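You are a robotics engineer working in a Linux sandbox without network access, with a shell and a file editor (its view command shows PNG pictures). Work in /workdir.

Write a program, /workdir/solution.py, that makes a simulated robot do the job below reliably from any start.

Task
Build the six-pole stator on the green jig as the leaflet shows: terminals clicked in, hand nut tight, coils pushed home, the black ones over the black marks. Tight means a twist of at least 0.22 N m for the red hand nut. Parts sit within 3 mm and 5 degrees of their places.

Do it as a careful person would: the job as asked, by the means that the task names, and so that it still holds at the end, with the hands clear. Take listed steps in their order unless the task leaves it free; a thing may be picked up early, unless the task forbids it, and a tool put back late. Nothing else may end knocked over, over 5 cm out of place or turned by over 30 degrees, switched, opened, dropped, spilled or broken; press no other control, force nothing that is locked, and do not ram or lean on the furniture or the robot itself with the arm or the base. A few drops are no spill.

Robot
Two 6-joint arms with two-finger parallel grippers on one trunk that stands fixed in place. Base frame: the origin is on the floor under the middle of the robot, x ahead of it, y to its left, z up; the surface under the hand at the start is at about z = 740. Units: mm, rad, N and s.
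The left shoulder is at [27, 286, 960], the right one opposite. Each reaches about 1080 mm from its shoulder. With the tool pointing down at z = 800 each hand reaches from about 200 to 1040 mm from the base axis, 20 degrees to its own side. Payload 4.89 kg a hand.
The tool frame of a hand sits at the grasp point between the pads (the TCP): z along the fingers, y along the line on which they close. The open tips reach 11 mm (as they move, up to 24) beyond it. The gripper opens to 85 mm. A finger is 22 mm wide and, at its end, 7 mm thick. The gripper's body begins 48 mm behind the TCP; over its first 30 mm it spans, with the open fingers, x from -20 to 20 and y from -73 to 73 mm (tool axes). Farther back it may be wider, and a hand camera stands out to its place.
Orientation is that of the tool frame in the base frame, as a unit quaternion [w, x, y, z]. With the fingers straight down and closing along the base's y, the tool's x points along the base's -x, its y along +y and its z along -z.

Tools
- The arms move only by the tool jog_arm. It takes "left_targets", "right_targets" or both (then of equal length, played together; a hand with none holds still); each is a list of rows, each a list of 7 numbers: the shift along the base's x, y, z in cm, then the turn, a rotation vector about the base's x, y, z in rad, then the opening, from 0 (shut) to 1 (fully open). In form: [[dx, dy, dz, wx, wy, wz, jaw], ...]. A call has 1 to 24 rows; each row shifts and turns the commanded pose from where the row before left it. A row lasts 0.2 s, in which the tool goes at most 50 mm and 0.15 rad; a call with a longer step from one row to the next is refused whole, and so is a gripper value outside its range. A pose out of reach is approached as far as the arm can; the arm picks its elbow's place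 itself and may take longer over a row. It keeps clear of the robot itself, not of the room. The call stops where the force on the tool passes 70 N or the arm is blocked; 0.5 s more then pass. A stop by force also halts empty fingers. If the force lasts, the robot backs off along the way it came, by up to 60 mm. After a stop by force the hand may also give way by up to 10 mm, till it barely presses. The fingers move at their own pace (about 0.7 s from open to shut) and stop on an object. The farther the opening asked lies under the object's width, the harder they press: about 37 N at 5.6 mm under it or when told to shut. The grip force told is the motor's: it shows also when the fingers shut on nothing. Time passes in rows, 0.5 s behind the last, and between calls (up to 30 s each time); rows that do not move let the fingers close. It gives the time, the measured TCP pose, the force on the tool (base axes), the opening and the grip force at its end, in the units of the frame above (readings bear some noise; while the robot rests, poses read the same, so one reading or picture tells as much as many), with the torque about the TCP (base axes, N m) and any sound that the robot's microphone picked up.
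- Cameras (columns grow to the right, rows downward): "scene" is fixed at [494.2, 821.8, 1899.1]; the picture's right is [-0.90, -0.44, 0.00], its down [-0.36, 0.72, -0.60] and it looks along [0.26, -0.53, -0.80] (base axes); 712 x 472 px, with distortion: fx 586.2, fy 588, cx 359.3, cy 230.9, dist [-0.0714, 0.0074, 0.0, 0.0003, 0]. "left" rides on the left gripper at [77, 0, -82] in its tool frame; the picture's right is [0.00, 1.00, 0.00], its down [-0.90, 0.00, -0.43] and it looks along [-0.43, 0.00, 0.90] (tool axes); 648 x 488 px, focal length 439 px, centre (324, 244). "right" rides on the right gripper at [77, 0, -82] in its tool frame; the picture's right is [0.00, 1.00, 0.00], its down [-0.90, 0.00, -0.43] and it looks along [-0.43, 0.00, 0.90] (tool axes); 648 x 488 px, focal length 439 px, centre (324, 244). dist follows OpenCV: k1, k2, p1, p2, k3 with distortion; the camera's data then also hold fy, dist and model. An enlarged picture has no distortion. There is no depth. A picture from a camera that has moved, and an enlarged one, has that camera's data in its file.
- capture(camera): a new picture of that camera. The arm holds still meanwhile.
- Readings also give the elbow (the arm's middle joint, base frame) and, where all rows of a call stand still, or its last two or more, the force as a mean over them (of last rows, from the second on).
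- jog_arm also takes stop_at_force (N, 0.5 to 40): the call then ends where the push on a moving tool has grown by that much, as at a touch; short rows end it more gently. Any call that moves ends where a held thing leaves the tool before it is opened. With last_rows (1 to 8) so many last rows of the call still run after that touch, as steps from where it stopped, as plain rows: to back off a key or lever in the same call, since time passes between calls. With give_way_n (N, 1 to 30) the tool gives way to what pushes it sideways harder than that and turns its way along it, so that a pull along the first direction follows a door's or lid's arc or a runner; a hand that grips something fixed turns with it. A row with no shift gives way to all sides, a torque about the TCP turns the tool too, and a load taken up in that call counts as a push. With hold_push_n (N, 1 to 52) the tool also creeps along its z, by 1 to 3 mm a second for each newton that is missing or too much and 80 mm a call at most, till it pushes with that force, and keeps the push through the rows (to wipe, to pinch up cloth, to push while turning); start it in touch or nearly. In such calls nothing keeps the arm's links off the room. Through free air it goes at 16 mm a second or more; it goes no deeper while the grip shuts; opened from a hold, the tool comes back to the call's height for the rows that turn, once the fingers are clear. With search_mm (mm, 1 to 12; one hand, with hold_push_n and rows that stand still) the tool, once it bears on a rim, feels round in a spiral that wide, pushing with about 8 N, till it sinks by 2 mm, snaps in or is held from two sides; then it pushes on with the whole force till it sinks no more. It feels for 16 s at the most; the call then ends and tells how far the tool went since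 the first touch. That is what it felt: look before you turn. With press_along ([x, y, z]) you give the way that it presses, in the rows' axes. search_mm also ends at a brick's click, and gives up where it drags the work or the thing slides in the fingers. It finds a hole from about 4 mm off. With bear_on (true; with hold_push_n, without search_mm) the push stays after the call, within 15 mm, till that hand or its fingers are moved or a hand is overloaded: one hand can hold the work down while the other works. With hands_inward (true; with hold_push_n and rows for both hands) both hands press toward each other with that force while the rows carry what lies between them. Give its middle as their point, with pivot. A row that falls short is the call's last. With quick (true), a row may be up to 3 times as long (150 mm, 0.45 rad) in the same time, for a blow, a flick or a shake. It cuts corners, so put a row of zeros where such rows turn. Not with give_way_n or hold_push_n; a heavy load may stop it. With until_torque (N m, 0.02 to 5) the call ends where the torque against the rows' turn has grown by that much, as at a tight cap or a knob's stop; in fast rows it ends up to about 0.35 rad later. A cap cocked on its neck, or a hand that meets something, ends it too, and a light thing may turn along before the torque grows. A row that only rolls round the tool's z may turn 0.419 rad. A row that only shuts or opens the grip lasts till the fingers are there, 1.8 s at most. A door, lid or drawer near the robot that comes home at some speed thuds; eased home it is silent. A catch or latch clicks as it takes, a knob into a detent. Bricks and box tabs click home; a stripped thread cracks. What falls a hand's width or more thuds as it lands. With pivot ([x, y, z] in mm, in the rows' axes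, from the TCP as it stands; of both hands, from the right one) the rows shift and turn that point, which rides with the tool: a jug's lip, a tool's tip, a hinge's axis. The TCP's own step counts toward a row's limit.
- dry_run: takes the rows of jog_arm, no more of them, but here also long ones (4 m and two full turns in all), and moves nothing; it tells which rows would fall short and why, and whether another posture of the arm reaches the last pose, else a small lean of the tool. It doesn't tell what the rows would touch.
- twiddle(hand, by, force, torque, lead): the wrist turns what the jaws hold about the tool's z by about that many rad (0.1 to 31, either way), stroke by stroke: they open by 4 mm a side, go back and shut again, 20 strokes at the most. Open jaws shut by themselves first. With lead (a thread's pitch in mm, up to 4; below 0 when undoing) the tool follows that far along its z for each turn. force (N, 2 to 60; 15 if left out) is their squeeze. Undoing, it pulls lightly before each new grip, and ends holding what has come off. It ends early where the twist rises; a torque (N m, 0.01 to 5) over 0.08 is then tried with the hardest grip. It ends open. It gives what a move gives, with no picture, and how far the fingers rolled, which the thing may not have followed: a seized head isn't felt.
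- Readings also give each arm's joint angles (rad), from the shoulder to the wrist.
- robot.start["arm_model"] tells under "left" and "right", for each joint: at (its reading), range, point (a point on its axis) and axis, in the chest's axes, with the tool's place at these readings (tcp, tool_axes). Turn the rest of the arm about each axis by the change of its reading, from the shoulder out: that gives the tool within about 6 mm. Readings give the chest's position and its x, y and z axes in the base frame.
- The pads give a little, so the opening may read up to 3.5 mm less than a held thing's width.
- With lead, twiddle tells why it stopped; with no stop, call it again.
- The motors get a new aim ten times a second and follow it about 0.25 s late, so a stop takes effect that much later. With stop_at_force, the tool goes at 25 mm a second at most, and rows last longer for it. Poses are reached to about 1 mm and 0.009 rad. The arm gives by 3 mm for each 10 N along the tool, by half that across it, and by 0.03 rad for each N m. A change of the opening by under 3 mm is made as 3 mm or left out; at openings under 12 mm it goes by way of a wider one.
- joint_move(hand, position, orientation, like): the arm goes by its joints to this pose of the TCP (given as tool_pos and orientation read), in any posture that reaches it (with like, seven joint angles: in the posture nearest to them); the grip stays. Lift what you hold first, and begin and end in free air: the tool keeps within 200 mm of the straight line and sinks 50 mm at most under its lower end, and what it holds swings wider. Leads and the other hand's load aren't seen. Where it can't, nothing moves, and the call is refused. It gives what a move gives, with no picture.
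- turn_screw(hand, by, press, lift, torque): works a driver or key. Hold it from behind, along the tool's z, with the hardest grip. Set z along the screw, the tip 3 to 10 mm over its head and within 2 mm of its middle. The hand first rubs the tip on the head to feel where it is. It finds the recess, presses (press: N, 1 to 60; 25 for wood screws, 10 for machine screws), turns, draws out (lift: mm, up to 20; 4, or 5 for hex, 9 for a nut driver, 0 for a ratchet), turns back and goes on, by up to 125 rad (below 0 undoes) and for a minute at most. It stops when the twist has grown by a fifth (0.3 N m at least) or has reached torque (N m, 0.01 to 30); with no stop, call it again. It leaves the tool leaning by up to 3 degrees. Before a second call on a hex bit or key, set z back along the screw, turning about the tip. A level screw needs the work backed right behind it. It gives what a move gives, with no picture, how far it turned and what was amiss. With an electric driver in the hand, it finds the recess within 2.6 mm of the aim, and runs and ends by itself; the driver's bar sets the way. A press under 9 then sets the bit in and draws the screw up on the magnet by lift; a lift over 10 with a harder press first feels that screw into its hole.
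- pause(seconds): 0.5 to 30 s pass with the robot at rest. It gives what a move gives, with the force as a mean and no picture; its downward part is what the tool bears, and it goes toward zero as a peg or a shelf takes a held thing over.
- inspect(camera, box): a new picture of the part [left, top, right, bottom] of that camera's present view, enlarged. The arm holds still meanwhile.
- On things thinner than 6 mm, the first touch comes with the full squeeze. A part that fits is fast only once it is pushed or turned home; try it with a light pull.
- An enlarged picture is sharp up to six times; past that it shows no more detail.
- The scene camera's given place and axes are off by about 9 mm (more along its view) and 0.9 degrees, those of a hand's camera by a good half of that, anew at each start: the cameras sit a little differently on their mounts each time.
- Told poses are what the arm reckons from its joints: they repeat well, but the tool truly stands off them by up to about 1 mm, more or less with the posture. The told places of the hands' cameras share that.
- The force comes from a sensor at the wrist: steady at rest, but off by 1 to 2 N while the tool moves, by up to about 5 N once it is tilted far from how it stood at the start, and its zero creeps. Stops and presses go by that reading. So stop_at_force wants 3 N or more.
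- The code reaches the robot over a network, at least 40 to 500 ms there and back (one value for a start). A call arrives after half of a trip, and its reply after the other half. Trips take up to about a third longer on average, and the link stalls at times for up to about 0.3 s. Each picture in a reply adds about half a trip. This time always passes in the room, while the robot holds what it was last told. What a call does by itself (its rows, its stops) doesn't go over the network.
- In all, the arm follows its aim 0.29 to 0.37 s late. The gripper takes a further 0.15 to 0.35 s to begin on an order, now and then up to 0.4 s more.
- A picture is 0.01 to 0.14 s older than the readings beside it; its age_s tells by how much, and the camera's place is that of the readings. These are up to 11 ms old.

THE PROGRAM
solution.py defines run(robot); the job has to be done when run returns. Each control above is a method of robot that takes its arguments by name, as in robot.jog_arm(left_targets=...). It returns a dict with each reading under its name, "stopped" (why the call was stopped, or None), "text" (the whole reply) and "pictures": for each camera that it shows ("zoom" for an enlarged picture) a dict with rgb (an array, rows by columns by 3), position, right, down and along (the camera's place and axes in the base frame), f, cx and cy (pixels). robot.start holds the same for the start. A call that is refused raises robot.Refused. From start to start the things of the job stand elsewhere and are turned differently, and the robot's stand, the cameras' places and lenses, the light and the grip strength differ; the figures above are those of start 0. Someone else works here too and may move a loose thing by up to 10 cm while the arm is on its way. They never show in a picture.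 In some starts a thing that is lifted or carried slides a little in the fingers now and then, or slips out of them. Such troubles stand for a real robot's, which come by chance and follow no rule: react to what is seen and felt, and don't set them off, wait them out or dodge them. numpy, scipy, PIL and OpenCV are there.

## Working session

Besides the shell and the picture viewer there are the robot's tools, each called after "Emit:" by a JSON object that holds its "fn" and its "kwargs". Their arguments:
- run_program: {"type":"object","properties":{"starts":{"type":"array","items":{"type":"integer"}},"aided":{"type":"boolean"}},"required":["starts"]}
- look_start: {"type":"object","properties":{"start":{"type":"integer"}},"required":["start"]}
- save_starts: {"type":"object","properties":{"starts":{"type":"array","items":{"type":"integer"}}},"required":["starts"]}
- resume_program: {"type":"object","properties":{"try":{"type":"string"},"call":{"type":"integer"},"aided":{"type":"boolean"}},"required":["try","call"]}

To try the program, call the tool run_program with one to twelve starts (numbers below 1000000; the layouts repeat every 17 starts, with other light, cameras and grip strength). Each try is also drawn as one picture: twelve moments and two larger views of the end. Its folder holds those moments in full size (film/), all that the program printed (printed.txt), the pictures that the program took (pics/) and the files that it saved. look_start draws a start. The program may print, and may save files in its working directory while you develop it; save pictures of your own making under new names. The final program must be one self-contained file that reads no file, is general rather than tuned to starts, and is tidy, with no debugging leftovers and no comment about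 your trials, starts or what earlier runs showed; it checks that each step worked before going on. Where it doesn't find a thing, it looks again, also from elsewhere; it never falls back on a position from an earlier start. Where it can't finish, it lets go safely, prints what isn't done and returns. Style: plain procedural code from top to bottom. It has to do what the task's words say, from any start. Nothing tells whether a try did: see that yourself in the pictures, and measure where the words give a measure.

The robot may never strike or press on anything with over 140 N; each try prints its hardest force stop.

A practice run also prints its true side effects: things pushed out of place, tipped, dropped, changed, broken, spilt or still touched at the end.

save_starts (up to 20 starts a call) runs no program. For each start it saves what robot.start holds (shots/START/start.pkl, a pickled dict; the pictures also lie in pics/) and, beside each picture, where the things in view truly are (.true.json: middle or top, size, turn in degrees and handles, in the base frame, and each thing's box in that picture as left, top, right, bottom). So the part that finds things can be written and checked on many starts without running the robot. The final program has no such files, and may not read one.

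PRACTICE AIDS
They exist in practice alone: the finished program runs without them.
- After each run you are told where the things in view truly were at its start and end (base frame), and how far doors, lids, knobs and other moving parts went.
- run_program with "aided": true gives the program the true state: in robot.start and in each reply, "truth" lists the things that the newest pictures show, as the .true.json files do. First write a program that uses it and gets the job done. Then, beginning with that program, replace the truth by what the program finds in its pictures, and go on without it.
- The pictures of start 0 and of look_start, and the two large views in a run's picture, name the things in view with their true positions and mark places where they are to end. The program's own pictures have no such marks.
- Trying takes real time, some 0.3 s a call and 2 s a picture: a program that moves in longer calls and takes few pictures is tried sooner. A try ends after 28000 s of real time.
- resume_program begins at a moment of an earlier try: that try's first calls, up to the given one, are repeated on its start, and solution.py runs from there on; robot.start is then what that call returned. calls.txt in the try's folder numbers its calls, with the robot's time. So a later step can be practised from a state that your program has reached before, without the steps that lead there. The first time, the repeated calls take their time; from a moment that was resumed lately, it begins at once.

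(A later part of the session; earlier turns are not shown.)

View /tmp/m.png

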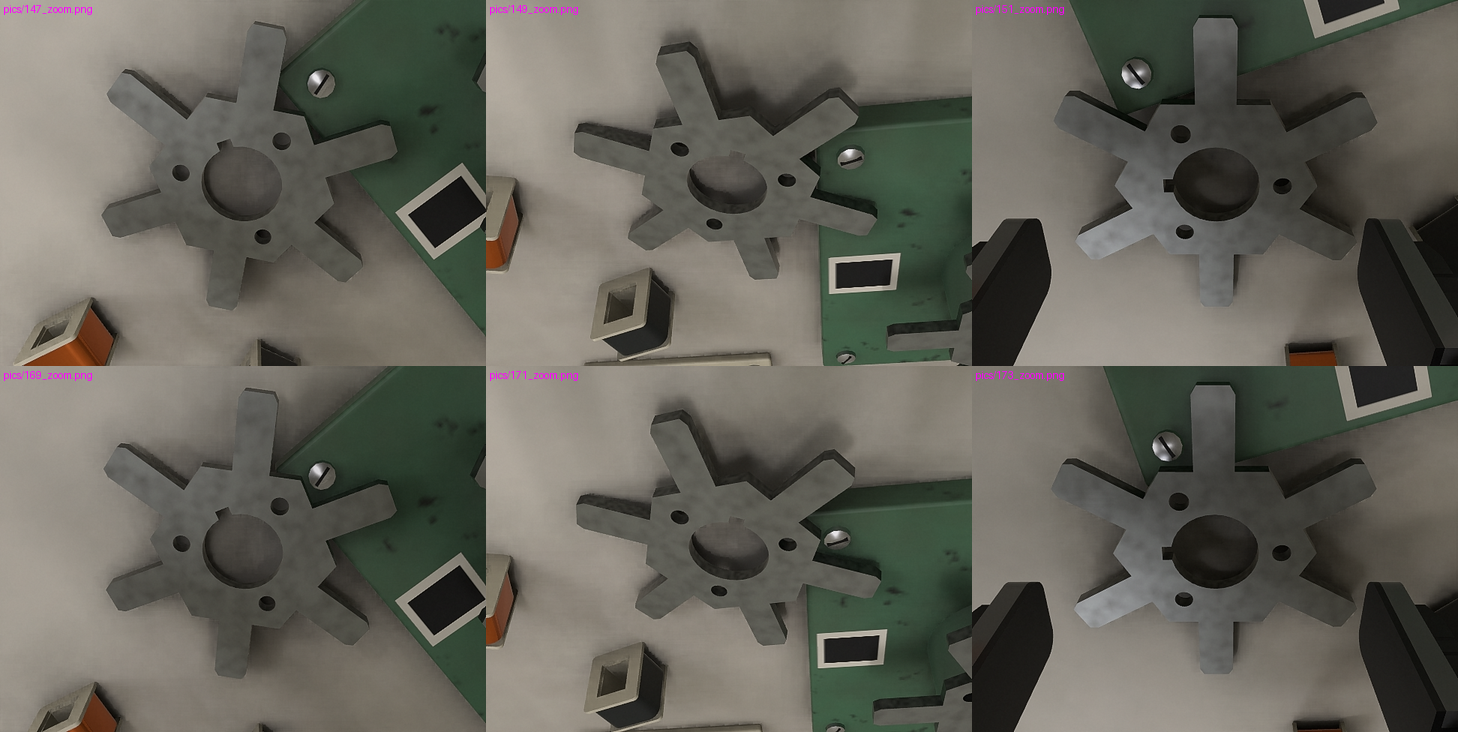

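```bash
cd /workdir && ls && wc -l src/* && cat src/a_geom.py src/b_parts.py
```

```text
dev
pics
runs
shots
solution.py
src
start0
   238 src/a_geom.py
   154 src/b_parts.py
   172 src/c_fit.py
   194 src/d_arm.py
   107 src/e_survey.py
   520 src/f_find.py
   266 src/g_plan.py
   171 src/h_handle.py
   255 src/i_build.py
  2077 total
import functools
import itertools
import math

import cv2
import numpy as np
from scipy.ndimage import gaussian_filter
from scipy.optimize import least_squares
from scipy.spatial.transform import Rotation

# ----------------------------------------------------------------------------
# Poses are 4 x 4 matrices; lengths are in mm, angles in rad.
# ----------------------------------------------------------------------------

X, Y, Z = np.eye(3)
DOWN = np.diag([-1.0, 1.0, -1.0])
DEG = math.pi / 180


def dot(a, b):
    return np.einsum("...i,...i->...", a, b)


def unit(v):
    v = np.asarray(v, float)
    return v / np.sqrt(dot(v, v) + 1e-24)[..., None]


def turn(vector):
    return cv2.Rodrigues(np.asarray(vector, float))[0]


def turn_of(R):
    return Rotation.from_matrix(R).as_rotvec()


def turn_between(a, b):
    """The smallest rotation that takes direction a to direction b."""
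    axis = np.cross(a, b)
    if np.linalg.norm(axis) < 1e-6 and a @ b < 0:
        return turn(math.pi * unit(np.cross(a, X if abs(a[0]) < 0.7 else Y)))
    return turn(unit(axis) * math.atan2(np.linalg.norm(axis), a @ b))


def pose(p=(0, 0, 0), R=None):
    T = np.eye(4)
    T[:3, 3] = p
    if R is not None:
        T[:3, :3] = R
    return T


def spin(angle):
    return pose(R=turn(angle * Z))


def inverse(T):
    return np.linalg.inv(T)


def place(T, points):
    return np.asarray(points, float) @ T[:3, :3].T + T[:3, 3]


def shifted(T, by):
    return pose(T[:3, 3] + by, T[:3, :3])


def gap(A, B):
    """Distance and angle between two poses."""
    return np.linalg.norm(A[:3, 3] - B[:3, 3]), np.linalg.norm(turn_of(A[:3, :3].T @ B[:3, :3]))


def wrap(angle, period=2 * math.pi):
    return (angle + period / 2) % period - period / 2


def heading(angle):
    return np.array([math.cos(angle), math.sin(angle), 0.0])


# ----------------------------------------------------------------------------
# Shapes. A shape holds points on its edges, for matching with pictures, and
# slabs (outlines with a thickness), for hidden lines and clearances.
# ----------------------------------------------------------------------------

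GRID = 0.25
PROBES = np.linspace(0.01, 0.99, 12)[:, None]


def circle(radius, at=(0, 0)):
    a = np.linspace(0, 2 * math.pi, 48 if radius > 6 else 32, endpoint=False)
    return np.c_[at[0] + radius * np.cos(a), at[1] + radius * np.sin(a)]


def rectangle(x0, x1, y0, y1):
    return np.array([[x0, y0], [x1, y0], [x1, y1], [x0, y1]], float)


def turned(outline, angle):
    return np.asarray(outline, float) @ turn(angle * Z)[:2, :2].T


def edge_points(a, b, side1, side2, spacing=1.0):
    """Rows of point, tangent and the two faces' normals along the edges from a to b."""
    rows = []
    for p, q, n1, n2 in zip(a, b, side1, side2):
        count = max(1, round(np.linalg.norm(q - p) / spacing))
        along = (np.arange(count)[:, None] + 0.5) / count
        rows.append(np.c_[p + along * (q - p), np.tile(np.r_[unit(q - p), n1, n2], (count, 1))])
    return np.vstack(rows)


def skin(rings, ends=(-1, 1), spacing=1.0):
    """Edges of the surface through (outline, z) rings; ends are the end faces' normals, 0 for none."""
    rings = [np.c_[outline, np.full(len(outline), z)] for outline, z in rings]
    faces = [unit(np.cross(np.roll(a + b, -1, 0) - a - b, b - a)) for a, b in zip(rings, rings[1:])]
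    sides = [np.tile(ends[0] * Z, (len(rings[0]), 1))] + faces + [np.tile(ends[1] * Z, (len(rings[0]), 1))]
    rows = [edge_points(ring, np.roll(ring, -1, 0), sides[k], sides[k + 1], spacing)
            for k, ring in enumerate(rings) if sides[k].any() and sides[k + 1].any()]
    rows += [edge_points(a, b, np.roll(face, 1, 0), face, spacing)
             for a, b, face in zip(rings, rings[1:], faces) if abs(a[0, 2] - b[0, 2]) > 0.7]
    return np.vstack(rows)


def slab(outline, z0, z1, holes=()):
    """A solid as a map of the distance from its outline, between two heights."""
    corner = outline.min(0) - 12
    mask = np.zeros(np.ceil((outline.max(0) + 12 - corner) / GRID).astype(int)[::-1], np.uint8)
    for value, line in [(1, outline)] + [(0, hole) for hole in holes]:
        cv2.fillPoly(mask, [np.round((line - corner) / GRID * 16).astype(np.int32)], value, shift=4)
    distance = (cv2.distanceTransform(1 - mask, cv2.DIST_L2, 5) - cv2.distanceTransform(mask, cv2.DIST_L2, 5)) * GRID
    low, high = np.r_[outline.min(0), z0], np.r_[outline.max(0), z1]
    return dict(map=distance, corner=corner, low=low, high=high, back=np.eye(4),
                middle=(low + high) / 2, radius=np.linalg.norm(high - low) / 2)


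def moved_slabs(slabs, T):
    back = inverse(T)
    return [dict(piece, back=piece["back"] @ back, middle=place(T, piece["middle"])) for piece in slabs]


def prism(outline, z0, z1, holes=(), spacing=1.0):
    edges = [skin([(outline, z0), (outline, z1)], spacing=spacing)]
    edges += [skin([(hole[::-1], z0), (hole[::-1], z1)], spacing=min(spacing, 1.0)) for hole in holes]
    return dict(edges=np.vstack(edges), slabs=[slab(outline, z0, z1, holes)])


def lathe(profile, spacing=1.0):
    """A turned part from its (radius, z) profile, bottom to top."""
    unit_circle = circle(max(r for r, _ in profile)) / max(r for r, _ in profile)
    slabs = [slab(circle(min(r0, r1)), z0, z1) for (r0, z0), (r1, z1) in zip(profile, profile[1:]) if z1 > z0]
    return dict(edges=skin([(r * unit_circle, z) for r, z in profile], spacing=spacing), slabs=slabs)


def marking(outline, z, spacing=1.0):
    ring = np.c_[outline, np.full(len(outline), z)]
    up = np.tile(Z, (len(ring), 1))
    return dict(edges=edge_points(ring, np.roll(ring, -1, 0), up, up, spacing), slabs=[])


def moved(shape, T):
    edges = (shape["edges"].reshape(-1, 4, 3) @ T[:3, :3].T).reshape(-1, 12)
    edges[:, :3] += T[:3, 3]
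    return dict(edges=edges, slabs=moved_slabs(shape["slabs"], T))


def joined(*shapes):
    return dict(edges=np.vstack([s["edges"] for s in shapes]), slabs=[b for s in shapes for b in s["slabs"]])


def outline_distance(piece, x, y):
    """Distance of points, in the slab's frame, from its outline; below zero inside."""
    rows, columns = piece["map"].shape
    u, v = (x - piece["corner"][0]) / GRID + 0.5, (y - piece["corner"][1]) / GRID + 0.5
    inner_u, inner_v = np.minimum(np.maximum(u, 0), columns - 1), np.minimum(np.maximum(v, 0), rows - 1)
    return piece["map"][inner_v.astype(int), inner_u.astype(int)] + GRID * np.hypot(u - inner_u, v - inner_v)


def body_points(slabs, spacing):
    """Points on a grid that fill the slabs."""
    found = []
    for piece in slabs:
        axes = [np.linspace(a, b, 2 * math.ceil((b - a) / spacing) + 1)[1::2] for a, b in zip(piece["low"], piece["high"])]
        points = np.stack(np.meshgrid(*axes), -1).reshape(-1, 3)
        found.append(place(inverse(piece["back"]), points[outline_distance(piece, points[:, 0], points[:, 1]) < 0]))
    return np.vstack(found)


def clearance(slabs, points, enough=20.0):
    """The least distance of the points from the slabs, up to enough; below zero if one lies inside."""
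    least = enough
    points = np.ascontiguousarray(points.T)
    low, high = points.min(1), points.max(1)
    for piece in slabs:
        if math.dist(piece["middle"], np.minimum(np.maximum(piece["middle"], low), high)) > piece["radius"] + least:
            continue
        local = piece["back"][:3, :3] @ points + piece["back"][:3, 3:]
        beyond = np.maximum(piece["low"][:, None] - local, local - piece["high"][:, None])
        near = beyond.max(0) < least
        if near.any():
            across, along = outline_distance(piece, local[0, near], local[1, near]), beyond[2, near]
            outside = np.hypot(np.maximum(across, 0), np.maximum(along, 0))
            least = min(least, (outside + np.minimum(np.maximum(across, along), 0)).min())
    return least


def share_inside(slabs, points):
    inside = np.zeros(len(points), bool)
    for piece in slabs:
        x, y, z = place(piece["back"], points).T
        inside |= (outline_distance(piece, x, y) < 0) & (z > piece["low"][2]) & (z < piece["high"][2])
    return inside.mean()


def hidden(slabs, points, eye, margin=0.0):
    """Which points have a slab between them and the eye."""
    covered = np.zeros(len(points), bool)
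    if not len(points) or not slabs:
        return covered
    points = np.ascontiguousarray(points.T)
    middle = points.mean(1)
    spread, sight = np.linalg.norm(points - middle[:, None], axis=0).max(), eye - middle
    aside = np.array([piece["middle"] for piece in slabs]) - middle
    aside -= np.clip(aside @ sight / (sight @ sight), 0, 1)[:, None] * sight
    for piece, distance in zip(slabs, np.linalg.norm(aside, axis=1)):
        if distance > piece["radius"] + spread + margin:
            continue
        start = piece["back"][:3, :3] @ points + piece["back"][:3, 3:]
        ray = place(piece["back"], eye)[:, None] - start + 1e-9
        a, b = (piece["low"][:, None] - margin - start) / ray, (piece["high"][:, None] + margin - start) / ray
        enter, leave = np.maximum(np.minimum(a, b).max(0), 0), np.minimum(np.maximum(a, b).min(0), 1)
        cut = np.flatnonzero((leave > enter) & ~covered)
        if len(cut):
            steps = enter[cut] + (leave - enter)[cut] * PROBES
            x, y = start[:2, None, cut] + steps * ray[:2, None, cut]
            covered[cut] = (outline_distance(piece, x, y) < margin - 0.3).any(0)
    return covered


# ----------------------------------------------------------------------------
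# The parts, the jig and the gripper. In the jig's frame the origin lies on the
# seat of the first pack, the black marks along x and the key along -y.
# ----------------------------------------------------------------------------

PACK_HEIGHT, PLATE_HEIGHT, COLLAR_HEIGHT, NUT_HEIGHT = 4.6, 6.0, 20.0, 21.0
STACK_TOP = 3 * PACK_HEIGHT
PLATE_TOP = STACK_TOP + PLATE_HEIGHT
COLLAR_TOP = PLATE_TOP + COLLAR_HEIGHT
JIG_HEIGHT, JIG_BASE, MANDREL_TOP, STUD_TOP = 40.0, -28.0, 19.7, 53.6
PEDESTAL_HEIGHT = 14.0
RIVET_HOLES = [21.2 * heading(a * DEG) for a in (90, 210, 330)]
TERMINAL_HOLES = [21.3 * heading(a * DEG) for a in (30, 150, 270)]


def keyed_bore():
    a = np.linspace(-80 * DEG, 260 * DEG, 46)
    return np.vstack([13.9 * np.c_[np.cos(a), np.sin(a)], [[-2.45, -16.7], [2.45, -16.7]]])


def rounded(half_width, half_height, radius):
    return np.array([[sx * (half_width - radius) + radius * math.cos(a), sy * (half_height - radius) + radius * math.sin(a)]
                     for k, (sx, sy) in enumerate([(1, 1), (-1, 1), (-1, -1), (1, -1)])
                     for a in (np.linspace(0, 90, 5) + 90 * k) * DEG])


def sixfold(sector):
    return np.vstack([turned(sector, k * 60 * DEG) for k in range(6)])


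def pack_shape():
    pole = [[28, -6], [50.5, -6], [53, -4.5], [53, 4.5], [50.5, 6], [28, 6], [28, 16.17]]
    return prism(sixfold(pole), 0, PACK_HEIGHT, [keyed_bore()] + [circle(3.0, at) for at in RIVET_HOLES])


def plate_shape():
    holes = [keyed_bore()] + [circle(5.2, at) for at in RIVET_HOLES] + [circle(2.0, at) for at in TERMINAL_HOLES]
    return prism(circle(27.5), 0, PLATE_HEIGHT, holes, 0.7)


def nut_shape(radius=18.5, flute_at=21.4, flute=6.4):
    lobe = 30 * DEG - math.acos((radius ** 2 + flute_at ** 2 - flute ** 2) / (2 * radius * flute_at))
    half = math.acos((flute ** 2 + flute_at ** 2 - radius ** 2) / (2 * flute * flute_at))
    sector = [radius * heading(a) for a in np.linspace(-lobe, lobe, 5)]
    sector += [flute_at * heading(30 * DEG) - flute * heading(30 * DEG + a) for a in np.linspace(half, -half, 9)[1:-1]]
    return joined(prism(sixfold(np.array(sector)[:, :2]), 7, NUT_HEIGHT, [circle(4.35)], 0.7),
                  prism(circle(10.0), 0, 7, [circle(3.6)], 0.7))


def coil_shape():
    """The window runs along x; the flanges' long sides stand along z."""
    flange, winding, window = rounded(13.45, 14.5, 2.0), rounded(12.4, 13.6, 4.7), [rectangle(-7.35, 7.35, -8.45, 8.45)]
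    core = dict(edges=skin([(winding, -8.4), (winding, 8.4)], (1, -1), 0.7), slabs=[slab(winding, -8.4, 8.4)])
    return moved(joined(prism(flange, -10, -8.4, window, 0.7), prism(flange, 8.4, 10, window, 0.7), core),
                 pose(R=np.array([Y, Z, X]).T))


def jig_shape():
    marks = [marking(side * outline, JIG_BASE + 0.3) for side in (1, -1)
             for outline in (rectangle(43.77, 71.58, -12.12, 12.12), rectangle(46.7, 68.66, -8.4, 8.4))]
    holes = [marking(circle(3.2, at), 0) for at in RIVET_HOLES]
    base = dict(edges=np.zeros((0, 12)), slabs=[slab(rectangle(-75, 75, -75, 75), -JIG_HEIGHT, JIG_BASE)])
    return joined(base, *marks, *holes, lathe([(26.87, JIG_BASE + 0.3), (26.87, 0)]),
                  lathe([(13.6, 0), (13.6, 16.95), (11.2, MANDREL_TOP)]), prism(rectangle(-2, 2, -16.2, -13), 0, 15.4),
                  lathe([(3.95, MANDREL_TOP), (3.95, 51.6), (3.0, STUD_TOP)]))


def leaflet_shape():
    """The origin lies on the table under the middle of the leaflet's foot; it leans toward x."""
    prints = [rectangle(86.5, 155.5, 10, 78.5), np.array([[-15.5, 11], [8.5, 65], [-59.5, 84], [-87.5, 29.5]])]
    sheet = joined(*[marking(outline, 0, 3.0) for outline in prints + [rectangle(-210, 210, 0, 297)]])
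    sheet["slabs"] = [slab(rectangle(-210, 210, 0, 297), -150, -0.5)]
    return moved(sheet, pose((0, 0, 5), turn(-90 * DEG * Z) @ turn(60 * DEG * X)))


def rack_shape():
    screws = [dict(edges=np.zeros((0, 12)), slabs=[slab(circle(5, (x, y)), 5, 7.5)]) for x in (-20, 20) for y in (-41, 41)]
    return joined(prism(rectangle(-28, 28, -49, 49), 0, 5), prism(rectangle(-11, 11, -49, 49), 5, 12.5), *screws,
                  *[marking(circle(2.6, (0, y)), 12.5) for y in (-36, 0, 36)])


JIG, LEAFLET, RACK = jig_shape(), leaflet_shape(), rack_shape()
PEDESTAL = lathe([(22, 0), (22, PEDESTAL_HEIGHT), (12, PEDESTAL_HEIGHT), (12, 19), (5, 19), (5, 22)])
MARKS = [slab(side * rectangle(44, 71, -12, 12), JIG_BASE, JIG_BASE + 0.2) for side in (1, -1)]
KEYWAY = marking(keyed_bore()[[-3, -2, -1, 0]], 0, 0.3)
SHAPES = {
    "pack": pack_shape(),
    "rivet": lathe([(1.35, 0), (2.5, 3), (2.5, 20), (4.7, 20), (4.7, 23.4), (4.1, 24)], 0.4),
    "plate": plate_shape(),
    "terminal": lathe([(0.8, 0), (1.76, 1.8), (1.76, 5), (4.4, 5), (4.4, 14), (3, 14), (3, 17), (4.4, 17), (4.4, 19)], 0.4),
    "collar": prism(circle(16.0), 0, COLLAR_HEIGHT, [circle(4.75)], 0.7),
    "nut": nut_shape(),
    "black coil": coil_shape(),
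    "copper coil": coil_shape(),
}

# How each part can lie: its direction that points up, and the turn after which it looks the same.
COIL_RESTS = [(Z, 180), (Y, 180), (X, 180)]
RESTS = {
    "pack": [(Z, 60)],
    "rivet": [(Z, 0), (unit([1, 0, 0.15]), 360), (-Z, 0)],
    "plate": [(Z, 120)],
    "terminal": [(X, 360), (-Z, 0)],
    "collar": [(Z, 0), (X, 180)],
    "nut": [(Z, 60), (-Z, 60), (Y, 360)],
    "black coil": COIL_RESTS,
    "copper coil": COIL_RESTS,
}
POINTS = {kind: shape["edges"][:, :3].copy() for kind, shape in SHAPES.items()}
MIDDLES = {kind: (points.min(0) + points.max(0)) / 2 for kind, points in POINTS.items()}
SIZES = {kind: np.linalg.norm(points - MIDDLES[kind], axis=1).max() for kind, points in POINTS.items()}
SPACINGS = {kind: (len(body_points(shape["slabs"], 1.0)) / 600) ** (1 / 3) for kind, shape in SHAPES.items()}
BODIES = {kind: body_points(shape["slabs"], SPACINGS[kind]) for kind, shape in SHAPES.items()}


def resting(kind, up, yaw=0.0, at=(0, 0, 0)):
    """The pose of a part that lies with this side up, its middle over a point of a level surface."""
    T = spin(yaw) @ pose(R=turn_between(up, Z))
    return shifted(T, at - np.r_[place(T, MIDDLES[kind])[:2], (POINTS[kind] @ T[2, :3]).min()])


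def block(x0, x1, y0, y1, z0, z1, spacing):
    """A box as a slab and as points on its faces."""
    axes = [np.linspace(a, b, math.ceil((b - a) / spacing) + 1) for a, b in ((x0, x1), (y0, y1), (z0, z1))]
    points = np.stack(np.meshgrid(*axes), -1).reshape(-1, 3)
    on_face = np.any(np.isclose(points, (x0, y0, z0)) | np.isclose(points, (x1, y1, z1)), axis=1)
    return slab(rectangle(x0, x1, y0, y1), z0, z1), points[on_face]


FINGER = [block(-11, 11, 0, 7, -37.5, 0, 2.8), block(-7.5, 7.5, 7, 14, -42, -5, 3.5),
          block(-14, 14, 0, 27, -58, -38, 5), block(-20, 20, 0, 45, -90, -58, 7)]
HAND = [block(-20, 20, -60, 60, -78, -48, 7), block(-45, 45, -45, 45, -240, -78, 12),
        block(45, 98, -18, 18, -115, -68, 7)]


def tip_reach(opening):
    """How far the fingertips lie beyond the TCP at this opening."""
    return math.sqrt(57.15 ** 2 - (opening / 2 - 5.9) ** 2) - 32.9


def finger_frames(opening):
    return [spin(a) @ pose((0, opening / 2, tip_reach(opening))) for a in (0, math.pi)]


def finger_slabs(T, opening):
    return [piece for frame in finger_frames(opening) for piece in moved_slabs([piece for piece, _ in FINGER], T @ frame)]


@functools.lru_cache(maxsize=256)
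def gripper_points(opening):
    return np.vstack([place(frame, points) for frame in finger_frames(opening) for _, points in FINGER]
                     + [points for _, points in HAND])
```

```bash
cd /workdir && cat src/d_arm.py src/g_plan.py
```

```text
# ----------------------------------------------------------------------------
# Moving the arms and taking pictures.
# ----------------------------------------------------------------------------

HANDS = ("left", "right")
FULL_OPENING = 85.0
CAMERA_MOUNT = pose((77, 0, -82), np.array([Y, unit([-0.9023, 0, -0.431]), unit([-0.431, 0, 0.9023])]).T)
ROLL_LIMIT = 2.9
TRAVEL_HEIGHT = 135.0

cell = {}   # the robot, its last reply, the table's height, the jig's pose, what lies about and what has gone wrong
arms = {}   # for each hand: its build, its commanded pose and opening, its hold and its camera's corrections


def set_up(robot):
    cell.update(robot=robot, reply=robot.start, table=740.0, jig=None, fixtures=[], parts=[], built=[],
                record=[], snaps=0, lead=None, failed=[])
    for hand in HANDS:
        model = robot.start["arm_model"][hand]
        points, axes = np.array(model["point"]), np.array(model["axis"])
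        arms[hand] = dict(
            base=points[0] + robot.start["chest position"],
            span=sum(np.linalg.norm(np.cross(b - a, axes[1])) for a, b in (points[[1, 3]], points[[3, 4]])),
            offset=(points[6] - points[0]) @ axes[1], wrist=abs((points[6] - points[5]) @ axes[5]),
            length=abs((np.array(model["tcp"]) - points[5]) @ axes[6]),
            opening=FULL_OPENING, hold=None, parked=False, mount=np.eye(4), shift=np.zeros(3), bias=np.zeros(3))
        arms[hand]["aim"] = tool_pose(hand)


def other(hand):
    return HANDS[1 - HANDS.index(hand)]


def tool_pose(hand):
    w, x, y, z = cell["reply"][hand + "_orientation"]
    return pose(cell["reply"][hand + "_tool_pos"] + arms[hand]["bias"], Rotation.from_quat([x, y, z, w]).as_matrix())


def opening_of(hand):
    return cell["reply"][hand + "_opening"]


def force_on(hand):
    return np.array(cell["reply"][hand + "_contact_force"])


def posture(hand, T):
    """At one pose or many: how far the arm is stretched (1 is straight), its wrist's roll and its forearm's end."""
    arm = arms[hand]
    wrist = T[..., :3, 3] - arm["length"] * T[..., :3, 2] - arm["base"]
    swing = np.arctan2(wrist[..., 1], wrist[..., 0]) - np.arcsin(
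        arm["offset"] / np.maximum(np.hypot(wrist[..., 0], wrist[..., 1]), abs(arm["offset"])))
    side = np.stack([-np.sin(swing), np.cos(swing), 0 * swing], -1)
    ahead = unit(np.cross(T[..., :3, 2], side))
    forearm = wrist - arm["wrist"] * ahead - arm["offset"] * side
    roll = np.arctan2(dot(ahead, T[..., :3, 1]), -dot(ahead, T[..., :3, 0]))
    return np.linalg.norm(forearm, axis=-1) / arm["span"], roll, forearm + arm["base"]


def reachable(hand, T, most=0.985, roll_limit=ROLL_LIMIT):
    """Whether the arm can take the pose, or each of many, clear of the table and of where the other hand is parked."""
    stretch, roll, forearm = posture(hand, T)
    across = T[..., 1, 3] * np.sign(arms[other(hand)]["base"][1])
    return ((stretch > 0.3) & (stretch < most) & (np.abs(roll) < roll_limit)
            & (forearm[..., 2] > cell["table"] + 85) & (across < 80 + 0.4 * T[..., 0, 3]))


def poses_between(hand, A, B, step):
    """Poses along the straight line, with the wrist rolling the way that its joint allows."""
    rolls = [posture(hand, T)[1] for T in (A, B)]
    first, last = [T[:3, :3] @ turn(-roll * Z) for T, roll in zip((A, B), rolls)]
    swing = turn_of(last @ first.T)
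    count = max(1, math.ceil(gap(A, B)[0] / step), math.ceil((np.linalg.norm(swing) + abs(rolls[1] - rolls[0])) / 0.145))
    return [pose(A[:3, 3] + s * (B - A)[:3, 3], turn(s * swing) @ first @ turn((rolls[0] + s * (rolls[1] - rolls[0])) * Z))
            for s in np.arange(1, count + 1) / count]


def take_in(reply):
    """Keeps a reply, counts the snaps heard, and notes the place where a hand finds itself empty."""
    cell["reply"] = reply
    cell["snaps"] += "snap" in reply["text"] or "click" in reply["text"]
    if "left the tool" in (reply["stopped"] or ""):
        cell["reply"] = dict(cell["robot"].pause(seconds=1.0), stopped=reply["stopped"])
    for hand in HANDS:
        if arms[hand]["hold"] and opening_of(hand) < 0.8:
            arms[hand]["hold"], cell["lead"] = None, place(tool_pose(hand), (0, 0, 20))


def jog(hand, waypoints=(), opening=None, step=40.0, rest=1, **options):
    """Moves through the waypoints and rests for some rows. Returns why it was stopped, if it was."""
    arm = arms[hand]
    if opening is not None:
        arm["opening"] = min(FULL_OPENING, max(0.0, opening))
    path = [arm["aim"]]
    for T in waypoints:
        if not np.allclose(path[-1], T):
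            path += poses_between(hand, path[-1], T, step)
    path += [path[-1]] * rest
    for first in range(0, len(path) - 1, 24):
        piece = path[first:first + 25]
        rows = [[*((B - A)[:3, 3] / 10).tolist(), *turn_of(B[:3, :3] @ A[:3, :3].T).tolist(), arm["opening"] / FULL_OPENING]
                for A, B in zip(piece, piece[1:])]
        take_in(cell["robot"].jog_arm(**{hand + "_targets": rows}, **options))
        (distance, angle), load = gap(piece[-1], tool_pose(hand)), np.linalg.norm(force_on(hand))
        lost = distance > 1.3 + 0.7 * load or angle > 0.02 + 0.003 * load
        arm["aim"] = tool_pose(hand) if cell["reply"]["stopped"] or lost else piece[-1]
        if cell["reply"]["stopped"]:
            return cell["reply"]["stopped"]
    return None


def move_by(hand, by, step=10.0, **options):
    return jog(hand, [shifted(arms[hand]["aim"], by)], step=step, **options)


def set_opening(hand, opening):
    return jog(hand, opening=opening, rest=1)


def sync(hand):
    """In free air, takes the measured pose as the one that further moves start from."""
    arms[hand]["aim"] = tool_pose(hand)


def lifted(T, height=TRAVEL_HEIGHT):
    """The pose, raised if need be until the gripper is this far over the table."""
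    return shifted(T, max(0.0, cell["table"] + height - place(T, gripper_points(0.0))[:, 2].min()) * Z)


def room_at(T, opening=FULL_OPENING):
    return clearance(cell["fixtures"], place(T, gripper_points(opening)))


def travel(hand, T, opening=None):
    """Goes up, across and down to a pose in free air, round any fixture in the way. Returns whether it got there."""
    if not arms[other(hand)]["parked"] and not arms[other(hand)]["hold"] and not park(other(hand)):
        return False
    arms[hand]["parked"] = False
    start, end = lifted(arms[hand]["aim"]), lifted(T)
    way = [start, end]
    if min(room_at(P) for P in poses_between(hand, start, end, 40.0)[::2]) < min(12, room_at(start) - 1, room_at(end) - 1):
        way = [start, shifted(start, -90 * X), shifted(end, -90 * X), end]
    jog(hand, way + [T], opening, rest=2)
    sync(hand)
    return gap(T, tool_pose(hand))[0] < 6


def park(hand):
    """Takes the hand out of the other's way. Returns whether it got there."""
    T = pose((430, math.copysign(480, arms[hand]["base"][1]), cell["table"] + 270), DOWN)
    start = lifted(arms[hand]["aim"], TRAVEL_HEIGHT + 20)
    jog(hand, [start, shifted(start, -60 * unit((start[:3, 3] - arms[hand]["base"]) * [1, 1, 0])), T])
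    sync(hand)
    arms[hand]["parked"] = gap(T, tool_pose(hand))[0] < 50
    return arms[hand]["parked"]


def camera_pose(hand, T):
    return T @ CAMERA_MOUNT @ arms[hand]["mount"]


def look(hand, point=None, radius=None):
    """A view from the hand's camera: whole, or enlarged to show this much about a point."""
    if point is None:
        picture = cell["robot"].capture(camera=hand)["pictures"][hand]
    else:
        whole = cell["robot"].start["pictures"][hand]
        size = np.array(whole["rgb"].shape[1::-1])
        now = dict(T=camera_pose(hand, tool_pose(hand)), f=whole["f"], centre=np.array([whole["cx"], whole["cy"]]))
        pixel, depth = project(now, point)
        half = size * np.clip(radius * whole["f"] / depth / size[1], 1 / 12, 0.49)
        middle = np.clip(pixel, half, size - half)
        picture = cell["robot"].inspect(camera=hand, box=np.r_[middle - half, middle + half].tolist())["pictures"]["zoom"]
    axes = Rotation.from_matrix(np.array([picture["right"], picture["down"], picture["along"]]).T).as_matrix()
    tool = pose(picture["position"] + arms[hand]["shift"], axes) @ inverse(CAMERA_MOUNT)
    change = tool[:3, 3] - tool_pose(hand)[:3, 3]
    arms[hand]["bias"] = arms[hand]["bias"] + change
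    arms[hand]["aim"] = shifted(arms[hand]["aim"], change)
    return dict(rgb=picture["rgb"], f=picture["f"], centre=np.array([picture["cx"], picture["cy"]]) - 0.5, hand=hand,
                tool=tool, T=camera_pose(hand, tool), fingers=finger_slabs(tool, opening_of(hand)))


def viewing_pose(hand, point, distance, roll=0.0, lean=0.0, swing=0.0):
    """A reachable pose that shows the point just above the picture's middle, leaning no more than it must."""
    toward = point - arms[hand]["base"]
    yaw = math.atan2(toward[1], toward[0]) + swing
    for tilt in np.arange(lean, 1.2, 0.1):
        R = turn(yaw * Z) @ turn(-tilt * Y) @ DOWN @ turn(roll * Z)
        T = pose(point - R @ place(CAMERA_MOUNT, distance * unit([0, -0.12, 1])), R)
        if reachable(hand, T, 0.97) and room_at(T) > 12:
            return T
    return None


# ----------------------------------------------------------------------------
# Choosing how to hold a part. A grip is the tool's pose in the part's frame.
# ----------------------------------------------------------------------------

def grips(uses, point, width, axes, approaches, asides, depths, cost=0.0):
    """Grips that close along the axes. Approach 0 comes from above; the tips pass the point by a depth."""
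    family = []
    for axis in axes:
        for angle in approaches:
            along = turn(angle * DEG * axis) @ (-Z if abs(axis[2]) < 0.5 else -X)
            across = np.cross(axis, along)
            for aside in asides:
                for rank, depth in enumerate(depths):
                    tcp = point + aside * across + (depth - tip_reach(width - 2)) * along
                    family.append(dict(uses=uses, G=pose(tcp, np.array([across, axis, along]).T), width=width,
                                       cost=cost + abs(aside) / 8 + rank / 2))
    return family


def corner_grips(heights, width, axis, up, depth, cost):
    """Slanted grips that pinch a low thing, at these heights on its axis, with the pads' lowest corners."""
    family = []
    for height, side, angle in itertools.product(heights, (1, -1), (25, -25, 40, -40, 50, -50, 58, -58, 65, -65)):
        along = turn(angle * DEG * axis) @ -up
        across = np.cross(side * axis, along)
        tcp = height * Z - depth * up + 11 * np.sign(across @ up) * across - tip_reach(width - 2) * along
        family.append(dict(uses="shift", G=pose(tcp, np.array([across, side * axis, along]).T), width=width, cost=cost))
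    return family


def headings(first, step):
    return [heading(a * DEG) for a in range(first, 360, step)]


def spins(step):
    return np.array([spin(a * DEG) for a in range(0, 360, step)])


ALL_ROUND, SLIGHT, SIDEWAYS = range(0, 360, 15), (0, 15, -15, 30, -30), range(45, 316, 15)
RIVET_UP = RESTS["rivet"][1][0]
COIL_GRIPS = (grips("build shift", 0 * Z, 26.9, [Y], SLIGHT, [0], [4, -2])
              + grips("shift", 0 * Z, 26.9, [Y], ALL_ROUND, [0, 8, -8, 15, -15], [2, -5], 0.5)
              + grips("shift", 0 * Z, 20.0, [X], ALL_ROUND, [0, 8, -8, 16, -16], [2, -3, -7], 0.5)
              + grips("shift", 0 * Z, 29.0, [Z], ALL_ROUND, [0, 8, -8, 15, -15], [2, -4], 1.0))
GRIPS = {
    "pack": grips("build shift", 2.3 * Z, 64.6, headings(30, 60), [0], [0], [3.0, 1.5]),
    "rivet": (grips("build shift", 22 * Z, 9.4, [Y], (*SLIGHT, 45, -45), [0, 5, -5], [3.5, 2.5])
              + grips("take", 22 * Z, 9.4, [Y], [0], [0], [3.5])
              + grips("give", 12 * Z, 5.0, [Y], (81.5, -81.5), [7, -7], [2.6, 2.0])
              + grips("shift", 9 * Z, 5.0, [Y], (81.5, -81.5), [0, 6, -6], [2.2], 1.0)
              + grips("shift", 22 * Z, 9.4, [Y], (81.5, -81.5), [0, 8, -8], [3.5], 1.0)
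              + grips("shift", 12 * Z, 24.0, [Z, -Z], (0, 15, 30), [0, 7, -7], [2.0], 2.5)
              + corner_grips((6, 14), 5.0, Y, RIVET_UP, 2.0, 1.5) + corner_grips([22], 9.4, Y, RIVET_UP, 3.7, 1.5)),
    "plate": (grips("build shift", 3 * Z, 55.0, headings(0, 15), [0], [0], [2.2])
              + grips("shift", 3 * Z, 55.0, headings(0, 30), SLIGHT[1:], [7, -7], [1.2], 1.0)),
    "terminal": (grips("build take", 15 * Z, 8.8, [Y], [0], [0], [4.0])
                 + grips("give", -1.8 * Z, 8.8, [Y], (90, -90), [0], [3.6, 2.8])
                 + grips("shift", 12 * Z, 8.8, [Y], SIDEWAYS, [0, 8, -8, 14, -14], [3.6, 2.4])
                 + grips("shift", 9.5 * Z, 19.0, [Z, -Z], (0, 15, 30), [0, 7.5, -7.5], [3.0, 2.0], 1.5)
                 + corner_grips((7, 12, 17), 8.8, Y, X, 3.5, 1.0) + corner_grips([9.5], 19.0, Z, X, 3.5, 2.0)),
    "collar": (grips("build shift", 14 * Z, 32.0, [Y], SLIGHT, [0], [4, 1])
               + grips("shift", 10 * Z, 32.0, [Y], ALL_ROUND, [0, 8, -8], [4, 1], 0.5)),
    "nut": (grips("build shift", 14 * Z, 35.4, [heading(30 * DEG)], [0], [0], [4, 1])
            + grips("shift", 14 * Z, 35.4, [heading(30 * DEG)], ALL_ROUND, [0, 5, -5], [5, 2], 0.5)
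            + grips("shift", 14 * Z, 14.0, [Z, -Z], (0, 15, 30, 45), [0, 5, -5], [-11.5], 1.5)),
    "black coil": COIL_GRIPS,
    "copper coil": COIL_GRIPS,
}

# The turns that leave a part as it was.
HALF_TURNS = np.array([np.eye(4)] + [pose(R=turn(math.pi * axis)) for axis in (X, Y, Z)])
SYMMETRIES = {"pack": spins(360), "rivet": spins(15), "plate": spins(360), "terminal": spins(15), "collar": spins(15),
              "nut": spins(60), "black coil": HALF_TURNS, "copper coil": HALF_TURNS}

# The sides up, best first, with which a part may be set down to be gripped anew.
SET_DOWN = {"pack": [Z], "rivet": [RIVET_UP], "plate": [Z], "terminal": [X], "collar": [Z, X], "nut": [Z, Y, -Z],
            "black coil": [Z, Y, X], "copper coil": [Z, Y, X]}
HOVER = 30.0


def grips_for(kind, use):
    return sorted((grip for grip in GRIPS[kind] if use in grip["uses"]), key=lambda grip: grip["cost"])


def surroundings(part=None, care=2.0):
    """The slabs of what is fixed or built, those of the other loose parts, and how far to keep from the latter."""
    return cell["fixtures"] + slabs_of(cell["built"]), slabs_of([old for old in cell["parts"] if old is not part]), care


def room_among(around, points):
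    """By how much the points keep clear of the surroundings; zero or less if they don't."""
    fixed, loose, care = around
    room = clearance(fixed, points, 6.0) - 0.5 if points[:, 2].min() > cell["table"] + 0.4 else 0.0
    return room and min(room, clearance(loose, points, 8.0) - care)


def swept(points, back):
    """The points at several places on the way back, and on the way up from there."""
    return np.vstack([points + by for by in (0.15 * back, 0.35 * back, 0.65 * back, back, back + 20 * Z, back + 45 * Z)])


def access(kind, grip, T, around, taking):
    """An opening and a way back with which the gripper gets to and from a part at this pose, and their cost; or None.

    The way is straight up. To take a part, it may also run along the tool or level, away from the jig.
    """
    tool, width, body = T @ grip["G"], grip["width"], place(T, POINTS[kind][::4])
    outward = unit((place(T, MIDDLES[kind]) - cell["jig"][:3, 3]) * [1, 1, 0])
    backs = [HOVER * Z] + [-45 * tool[:3, 2], 35 * outward + 3 * Z] * taking
    shut_room = room_among(around, place(tool, gripper_points(width - 2)))
    for opening, narrow in ((min(FULL_OPENING, width + 13), 0.0), (width + 6, 0.7)) if shut_room > 0 else ():
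        wide = place(tool, gripper_points(opening))
        for rank, back in enumerate(backs) if room_among(around, wide) > 0 else ():
            points = np.vstack([wide, swept(wide, back)])
            room = min(shut_room, room_among(around, points))
            if room > 0 and clearance(SHAPES[kind]["slabs"], place(inverse(T), points), 1.0) > 0.3:
                if not taking or clearance(work_slabs(), swept(body, back), 1.0) > min(-1.0, clearance(work_slabs(), body) - 0.5):
                    return dict(opening=opening, back=back, cost=max(0.0, 3 - room) / 3 + narrow + 0.3 * rank)
    return None


def suits(kind, grip):
    """Whether the fingers, as they close, meet the part at the grip's width and not before."""
    if "suits" not in grip:
        gaps = [clearance(SHAPES[kind]["slabs"], place(grip["G"], gripper_points(grip["width"] + by)), 1.0) for by in (1, -3)]
        grip["suits"] = gaps[0] > -0.3 and gaps[1] < 0.3
    return grip["suits"]


def tried_in_vain(tools):
    """For each of the tool's poses, how often one much like it has failed in this step."""
    return sum((np.linalg.norm(tools[..., :3, 3] - T[:3, 3], axis=-1) < 6) & (np.abs(tools[..., :3, 1] @ T[:3, 1]) > 0.95)
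               for T in cell["failed"])


def best_hold(hand, kind, grip, poses, around, most, taking=False, bound=99.0):
    """Of these poses of a part, the one at which the hand holds it best by this grip, leaning by most degrees; or None."""
    tools = poses @ grip["G"]
    tilt = np.arccos(np.clip(-tools[:, 2, 2], -1, 1)) / DEG
    stretch, roll, _ = posture(hand, tools)
    costs = tilt / 15 + np.abs(roll) / 6 + np.maximum(stretch - 0.95, 0) * 25 + 3 * tried_in_vain(tools)
    best, possible = None, (tilt < most) & reachable(hand, tools, roll_limit=ROLL_LIMIT - 0.1)
    for k in np.argsort(costs):
        if costs[k] > (best["cost"] if best else bound) - 0.2:
            break
        hold = possible[k] and access(kind, grip, poses[k], around, taking)
        if hold and (best is None or hold["cost"] + costs[k] < best["cost"]):
            best = dict(hold, hand=hand, grip=grip, T=poses[k], cost=hold["cost"] + costs[k])
    return best


def best_move(part, use, targets, around):
    """The best pair of holds that takes the part from where it is to one of the target poses, or None."""
    kind, most, best, least = part["kind"], 50 if use == "build" else 67, None, 99.0
    for grip, hand in itertools.product(grips_for(kind, use), HANDS):
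        cost = grip["cost"] + 0.4 * (hand != "left")
        if cost < least and suits(kind, grip):
            start = best_hold(hand, kind, grip, part["T"] @ SYMMETRIES[kind], around, most, True, least - cost)
            end = start and best_hold(hand, kind, grip, targets, around, most, False, least - cost - start["cost"])
            if end and cost + start["cost"] + end["cost"] < least:
                best, least = (start, end), cost + start["cost"] + end["cost"]
    return best


def release_poses(step):
    return cell["jig"] @ step["seat"] @ pose(step["way"] * step["release"]) @ SYMMETRIES[step["kind"]]


def meeting_pose(giver, give, take):
    """Where a part is held for the handover: ahead of the robot, with both tools leaning down toward it."""
    a, b = give["G"][:3, 2], take["G"][:3, 2]
    up, leftward = -unit(a + b), unit(a - b) * (1 if giver == "right" else -1)
    return pose((cell["jig"][0, 3] - 170, 0, cell["table"] + 110), np.array([np.cross(leftward, up), leftward, up]))


def best_handover(part, targets, around):
    """Holds for one hand to pick the part up, and for the other to take it over and to seat it; or None."""
    kind, options = part["kind"], []
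    for giver in HANDS:
        for take in grips_for(kind, "take"):
            end = best_hold(other(giver), kind, take, targets, around, 10)
            for give in grips_for(kind, "give") if end else ():
                start = suits(kind, give) and best_hold(giver, kind, give, part["T"] @ SYMMETRIES[kind], around, 25, True)
                meeting = meeting_pose(giver, give, take)
                for turned_take in (take["G"], spin(math.pi) @ take["G"]) if start else ():
                    if reachable(giver, meeting @ give["G"]) and reachable(other(giver), meeting @ turned_take):
                        camera_below = (meeting @ turned_take)[2, 0] < 0
                        cost = give["cost"] + start["cost"] + end["cost"] + 2 * camera_below + (giver == "left")
                        options.append((cost, start, dict(T=meeting, grip=dict(take, G=turned_take)), end))
    return min(options, key=lambda option: option[0])[1:] if options else None


def free_spot(part):
    """A clear spot of the table, before the jig, that both hands reach."""
    fixed, loose, _ = surroundings(part)
    spots = [np.r_[cell["jig"][:2, 3] + (x, y), cell["table"]] for x in (-150, -180, -210) for y in range(-240, 121, 30)]
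    spots = [spot for spot in spots if all(reachable(hand, pose(spot + 20 * Z, DOWN), 0.93) for hand in HANDS)]
    return max(spots, key=lambda spot: clearance(fixed + loose, spot[None] + 8 * Z, 85.0) - 0.05 * abs(spot[1]))


def set_down_poses(kind, up, spot):
    return np.concatenate([resting(kind, up, a * DEG, spot + 0.8 * Z) @ SYMMETRIES[kind] for a in range(0, 360, 30)])


def best_shift(part, around):
    """Holds that set the part down at a free spot, if possible with its best side up; or None."""
    kind, spot = part["kind"], free_spot(part)
    for up in SET_DOWN[kind]:
        holds = best_move(part, "shift", set_down_poses(kind, up, spot), around)
        if holds:
            return holds
    return None


def pushing_pose(points, way, R, opening):
    """The pose, turned thus, at which the shut fingertips, or one of the open ones, are low and just behind these points."""
    tips = gripper_points(opening)
    tips = tips[(tips[:, 2] > tip_reach(opening) - 16) & (tips[:, 1] > -20)] @ R.T
    rise = points[:, 2].min() + 2.0 - tips[:, 2].min()
    low = tips[tips[:, 2] + rise < max(points[:, 2].mean() + 2, points[:, 2].min() + 5)]
    shift = (points.mean(0) - low.mean(0)) * [1, 1, 0] + rise * Z
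    return pose(shift + way * ((points @ way).min() - ((low + shift) @ way).max() - 2), R)


def pushes(points, fixed):
    """Cost, tool pose, shift and opening for each push that would bring a part with these points farther into the open."""
    walls = [piece for piece in fixed if top_of(piece) > points[:, 2].min() + 3]
    touch = min(-1.0, clearance(walls, points) - 0.5)
    for angle, length in itertools.product(range(0, 360, 15), (42, 24)):
        way = heading(angle * DEG)
        if clearance(walls, np.vstack([points + way * d + Z for d in range(4, length, 4)]), 1.0) > touch:
            gain = clearance(walls, swept(points + way * length, HOVER * Z), 25.0)
            for tilt, toward in [(0, angle)] + list(itertools.product((20, 35, 47, 55, 63), range(0, 360, 30))):
                for roll, opening in itertools.product(range(0, 360, 90), (0.0, FULL_OPENING)):
                    R = turn(toward * DEG * Z) @ turn(tilt * DEG * Y) @ DOWN @ turn(roll * DEG * Z)
                    T = pushing_pose(points, way, R, opening)
                    yield tilt / 15 + opening / 100 - gain / 4 - length / 50 + 3 * tried_in_vain(T), T, way * length, opening


def best_nudge(part):
    """How to push a part that can't be gripped where it lies; or None."""
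    around = surroundings(part, 0.0)
    for _, T, push, opening in sorted(pushes(place(part["T"], POINTS[part["kind"]][::4]), around[0]), key=lambda option: option[0]):
        hands = [hand for hand in HANDS if reachable(hand, np.array([T, shifted(T, push)])).all()]
        body, back = place(T, gripper_points(opening)), -45 * T[:3, 2]
        if (hands and all(room_among(around, body + s * push) > 0.5 for s in np.linspace(0, 1, 7))
                and all(room_among(around, swept(body + by, back)) > 0 for by in (0, push))
                and clearance(slabs_of([part]), np.vstack([body, swept(body, back)]), 1.0) > 0.3):
            return dict(hand=hands[0], T=T, push=push, opening=opening, back=back)
    return None


def plan(part, step):
    """What to do with the part ("build", "shift" or "nudge") and how; or None twice."""
    targets = release_poses(step)
    for around in (surroundings(part), surroundings(part, -3.0)):
        holds = best_move(part, "build", targets, around) or best_handover(part, targets, around)
        if holds:
            return "build", holds
        holds = best_shift(part, around)
        if holds:
            return "shift", holds
    push = best_nudge(part)
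    return push and "nudge", push
```

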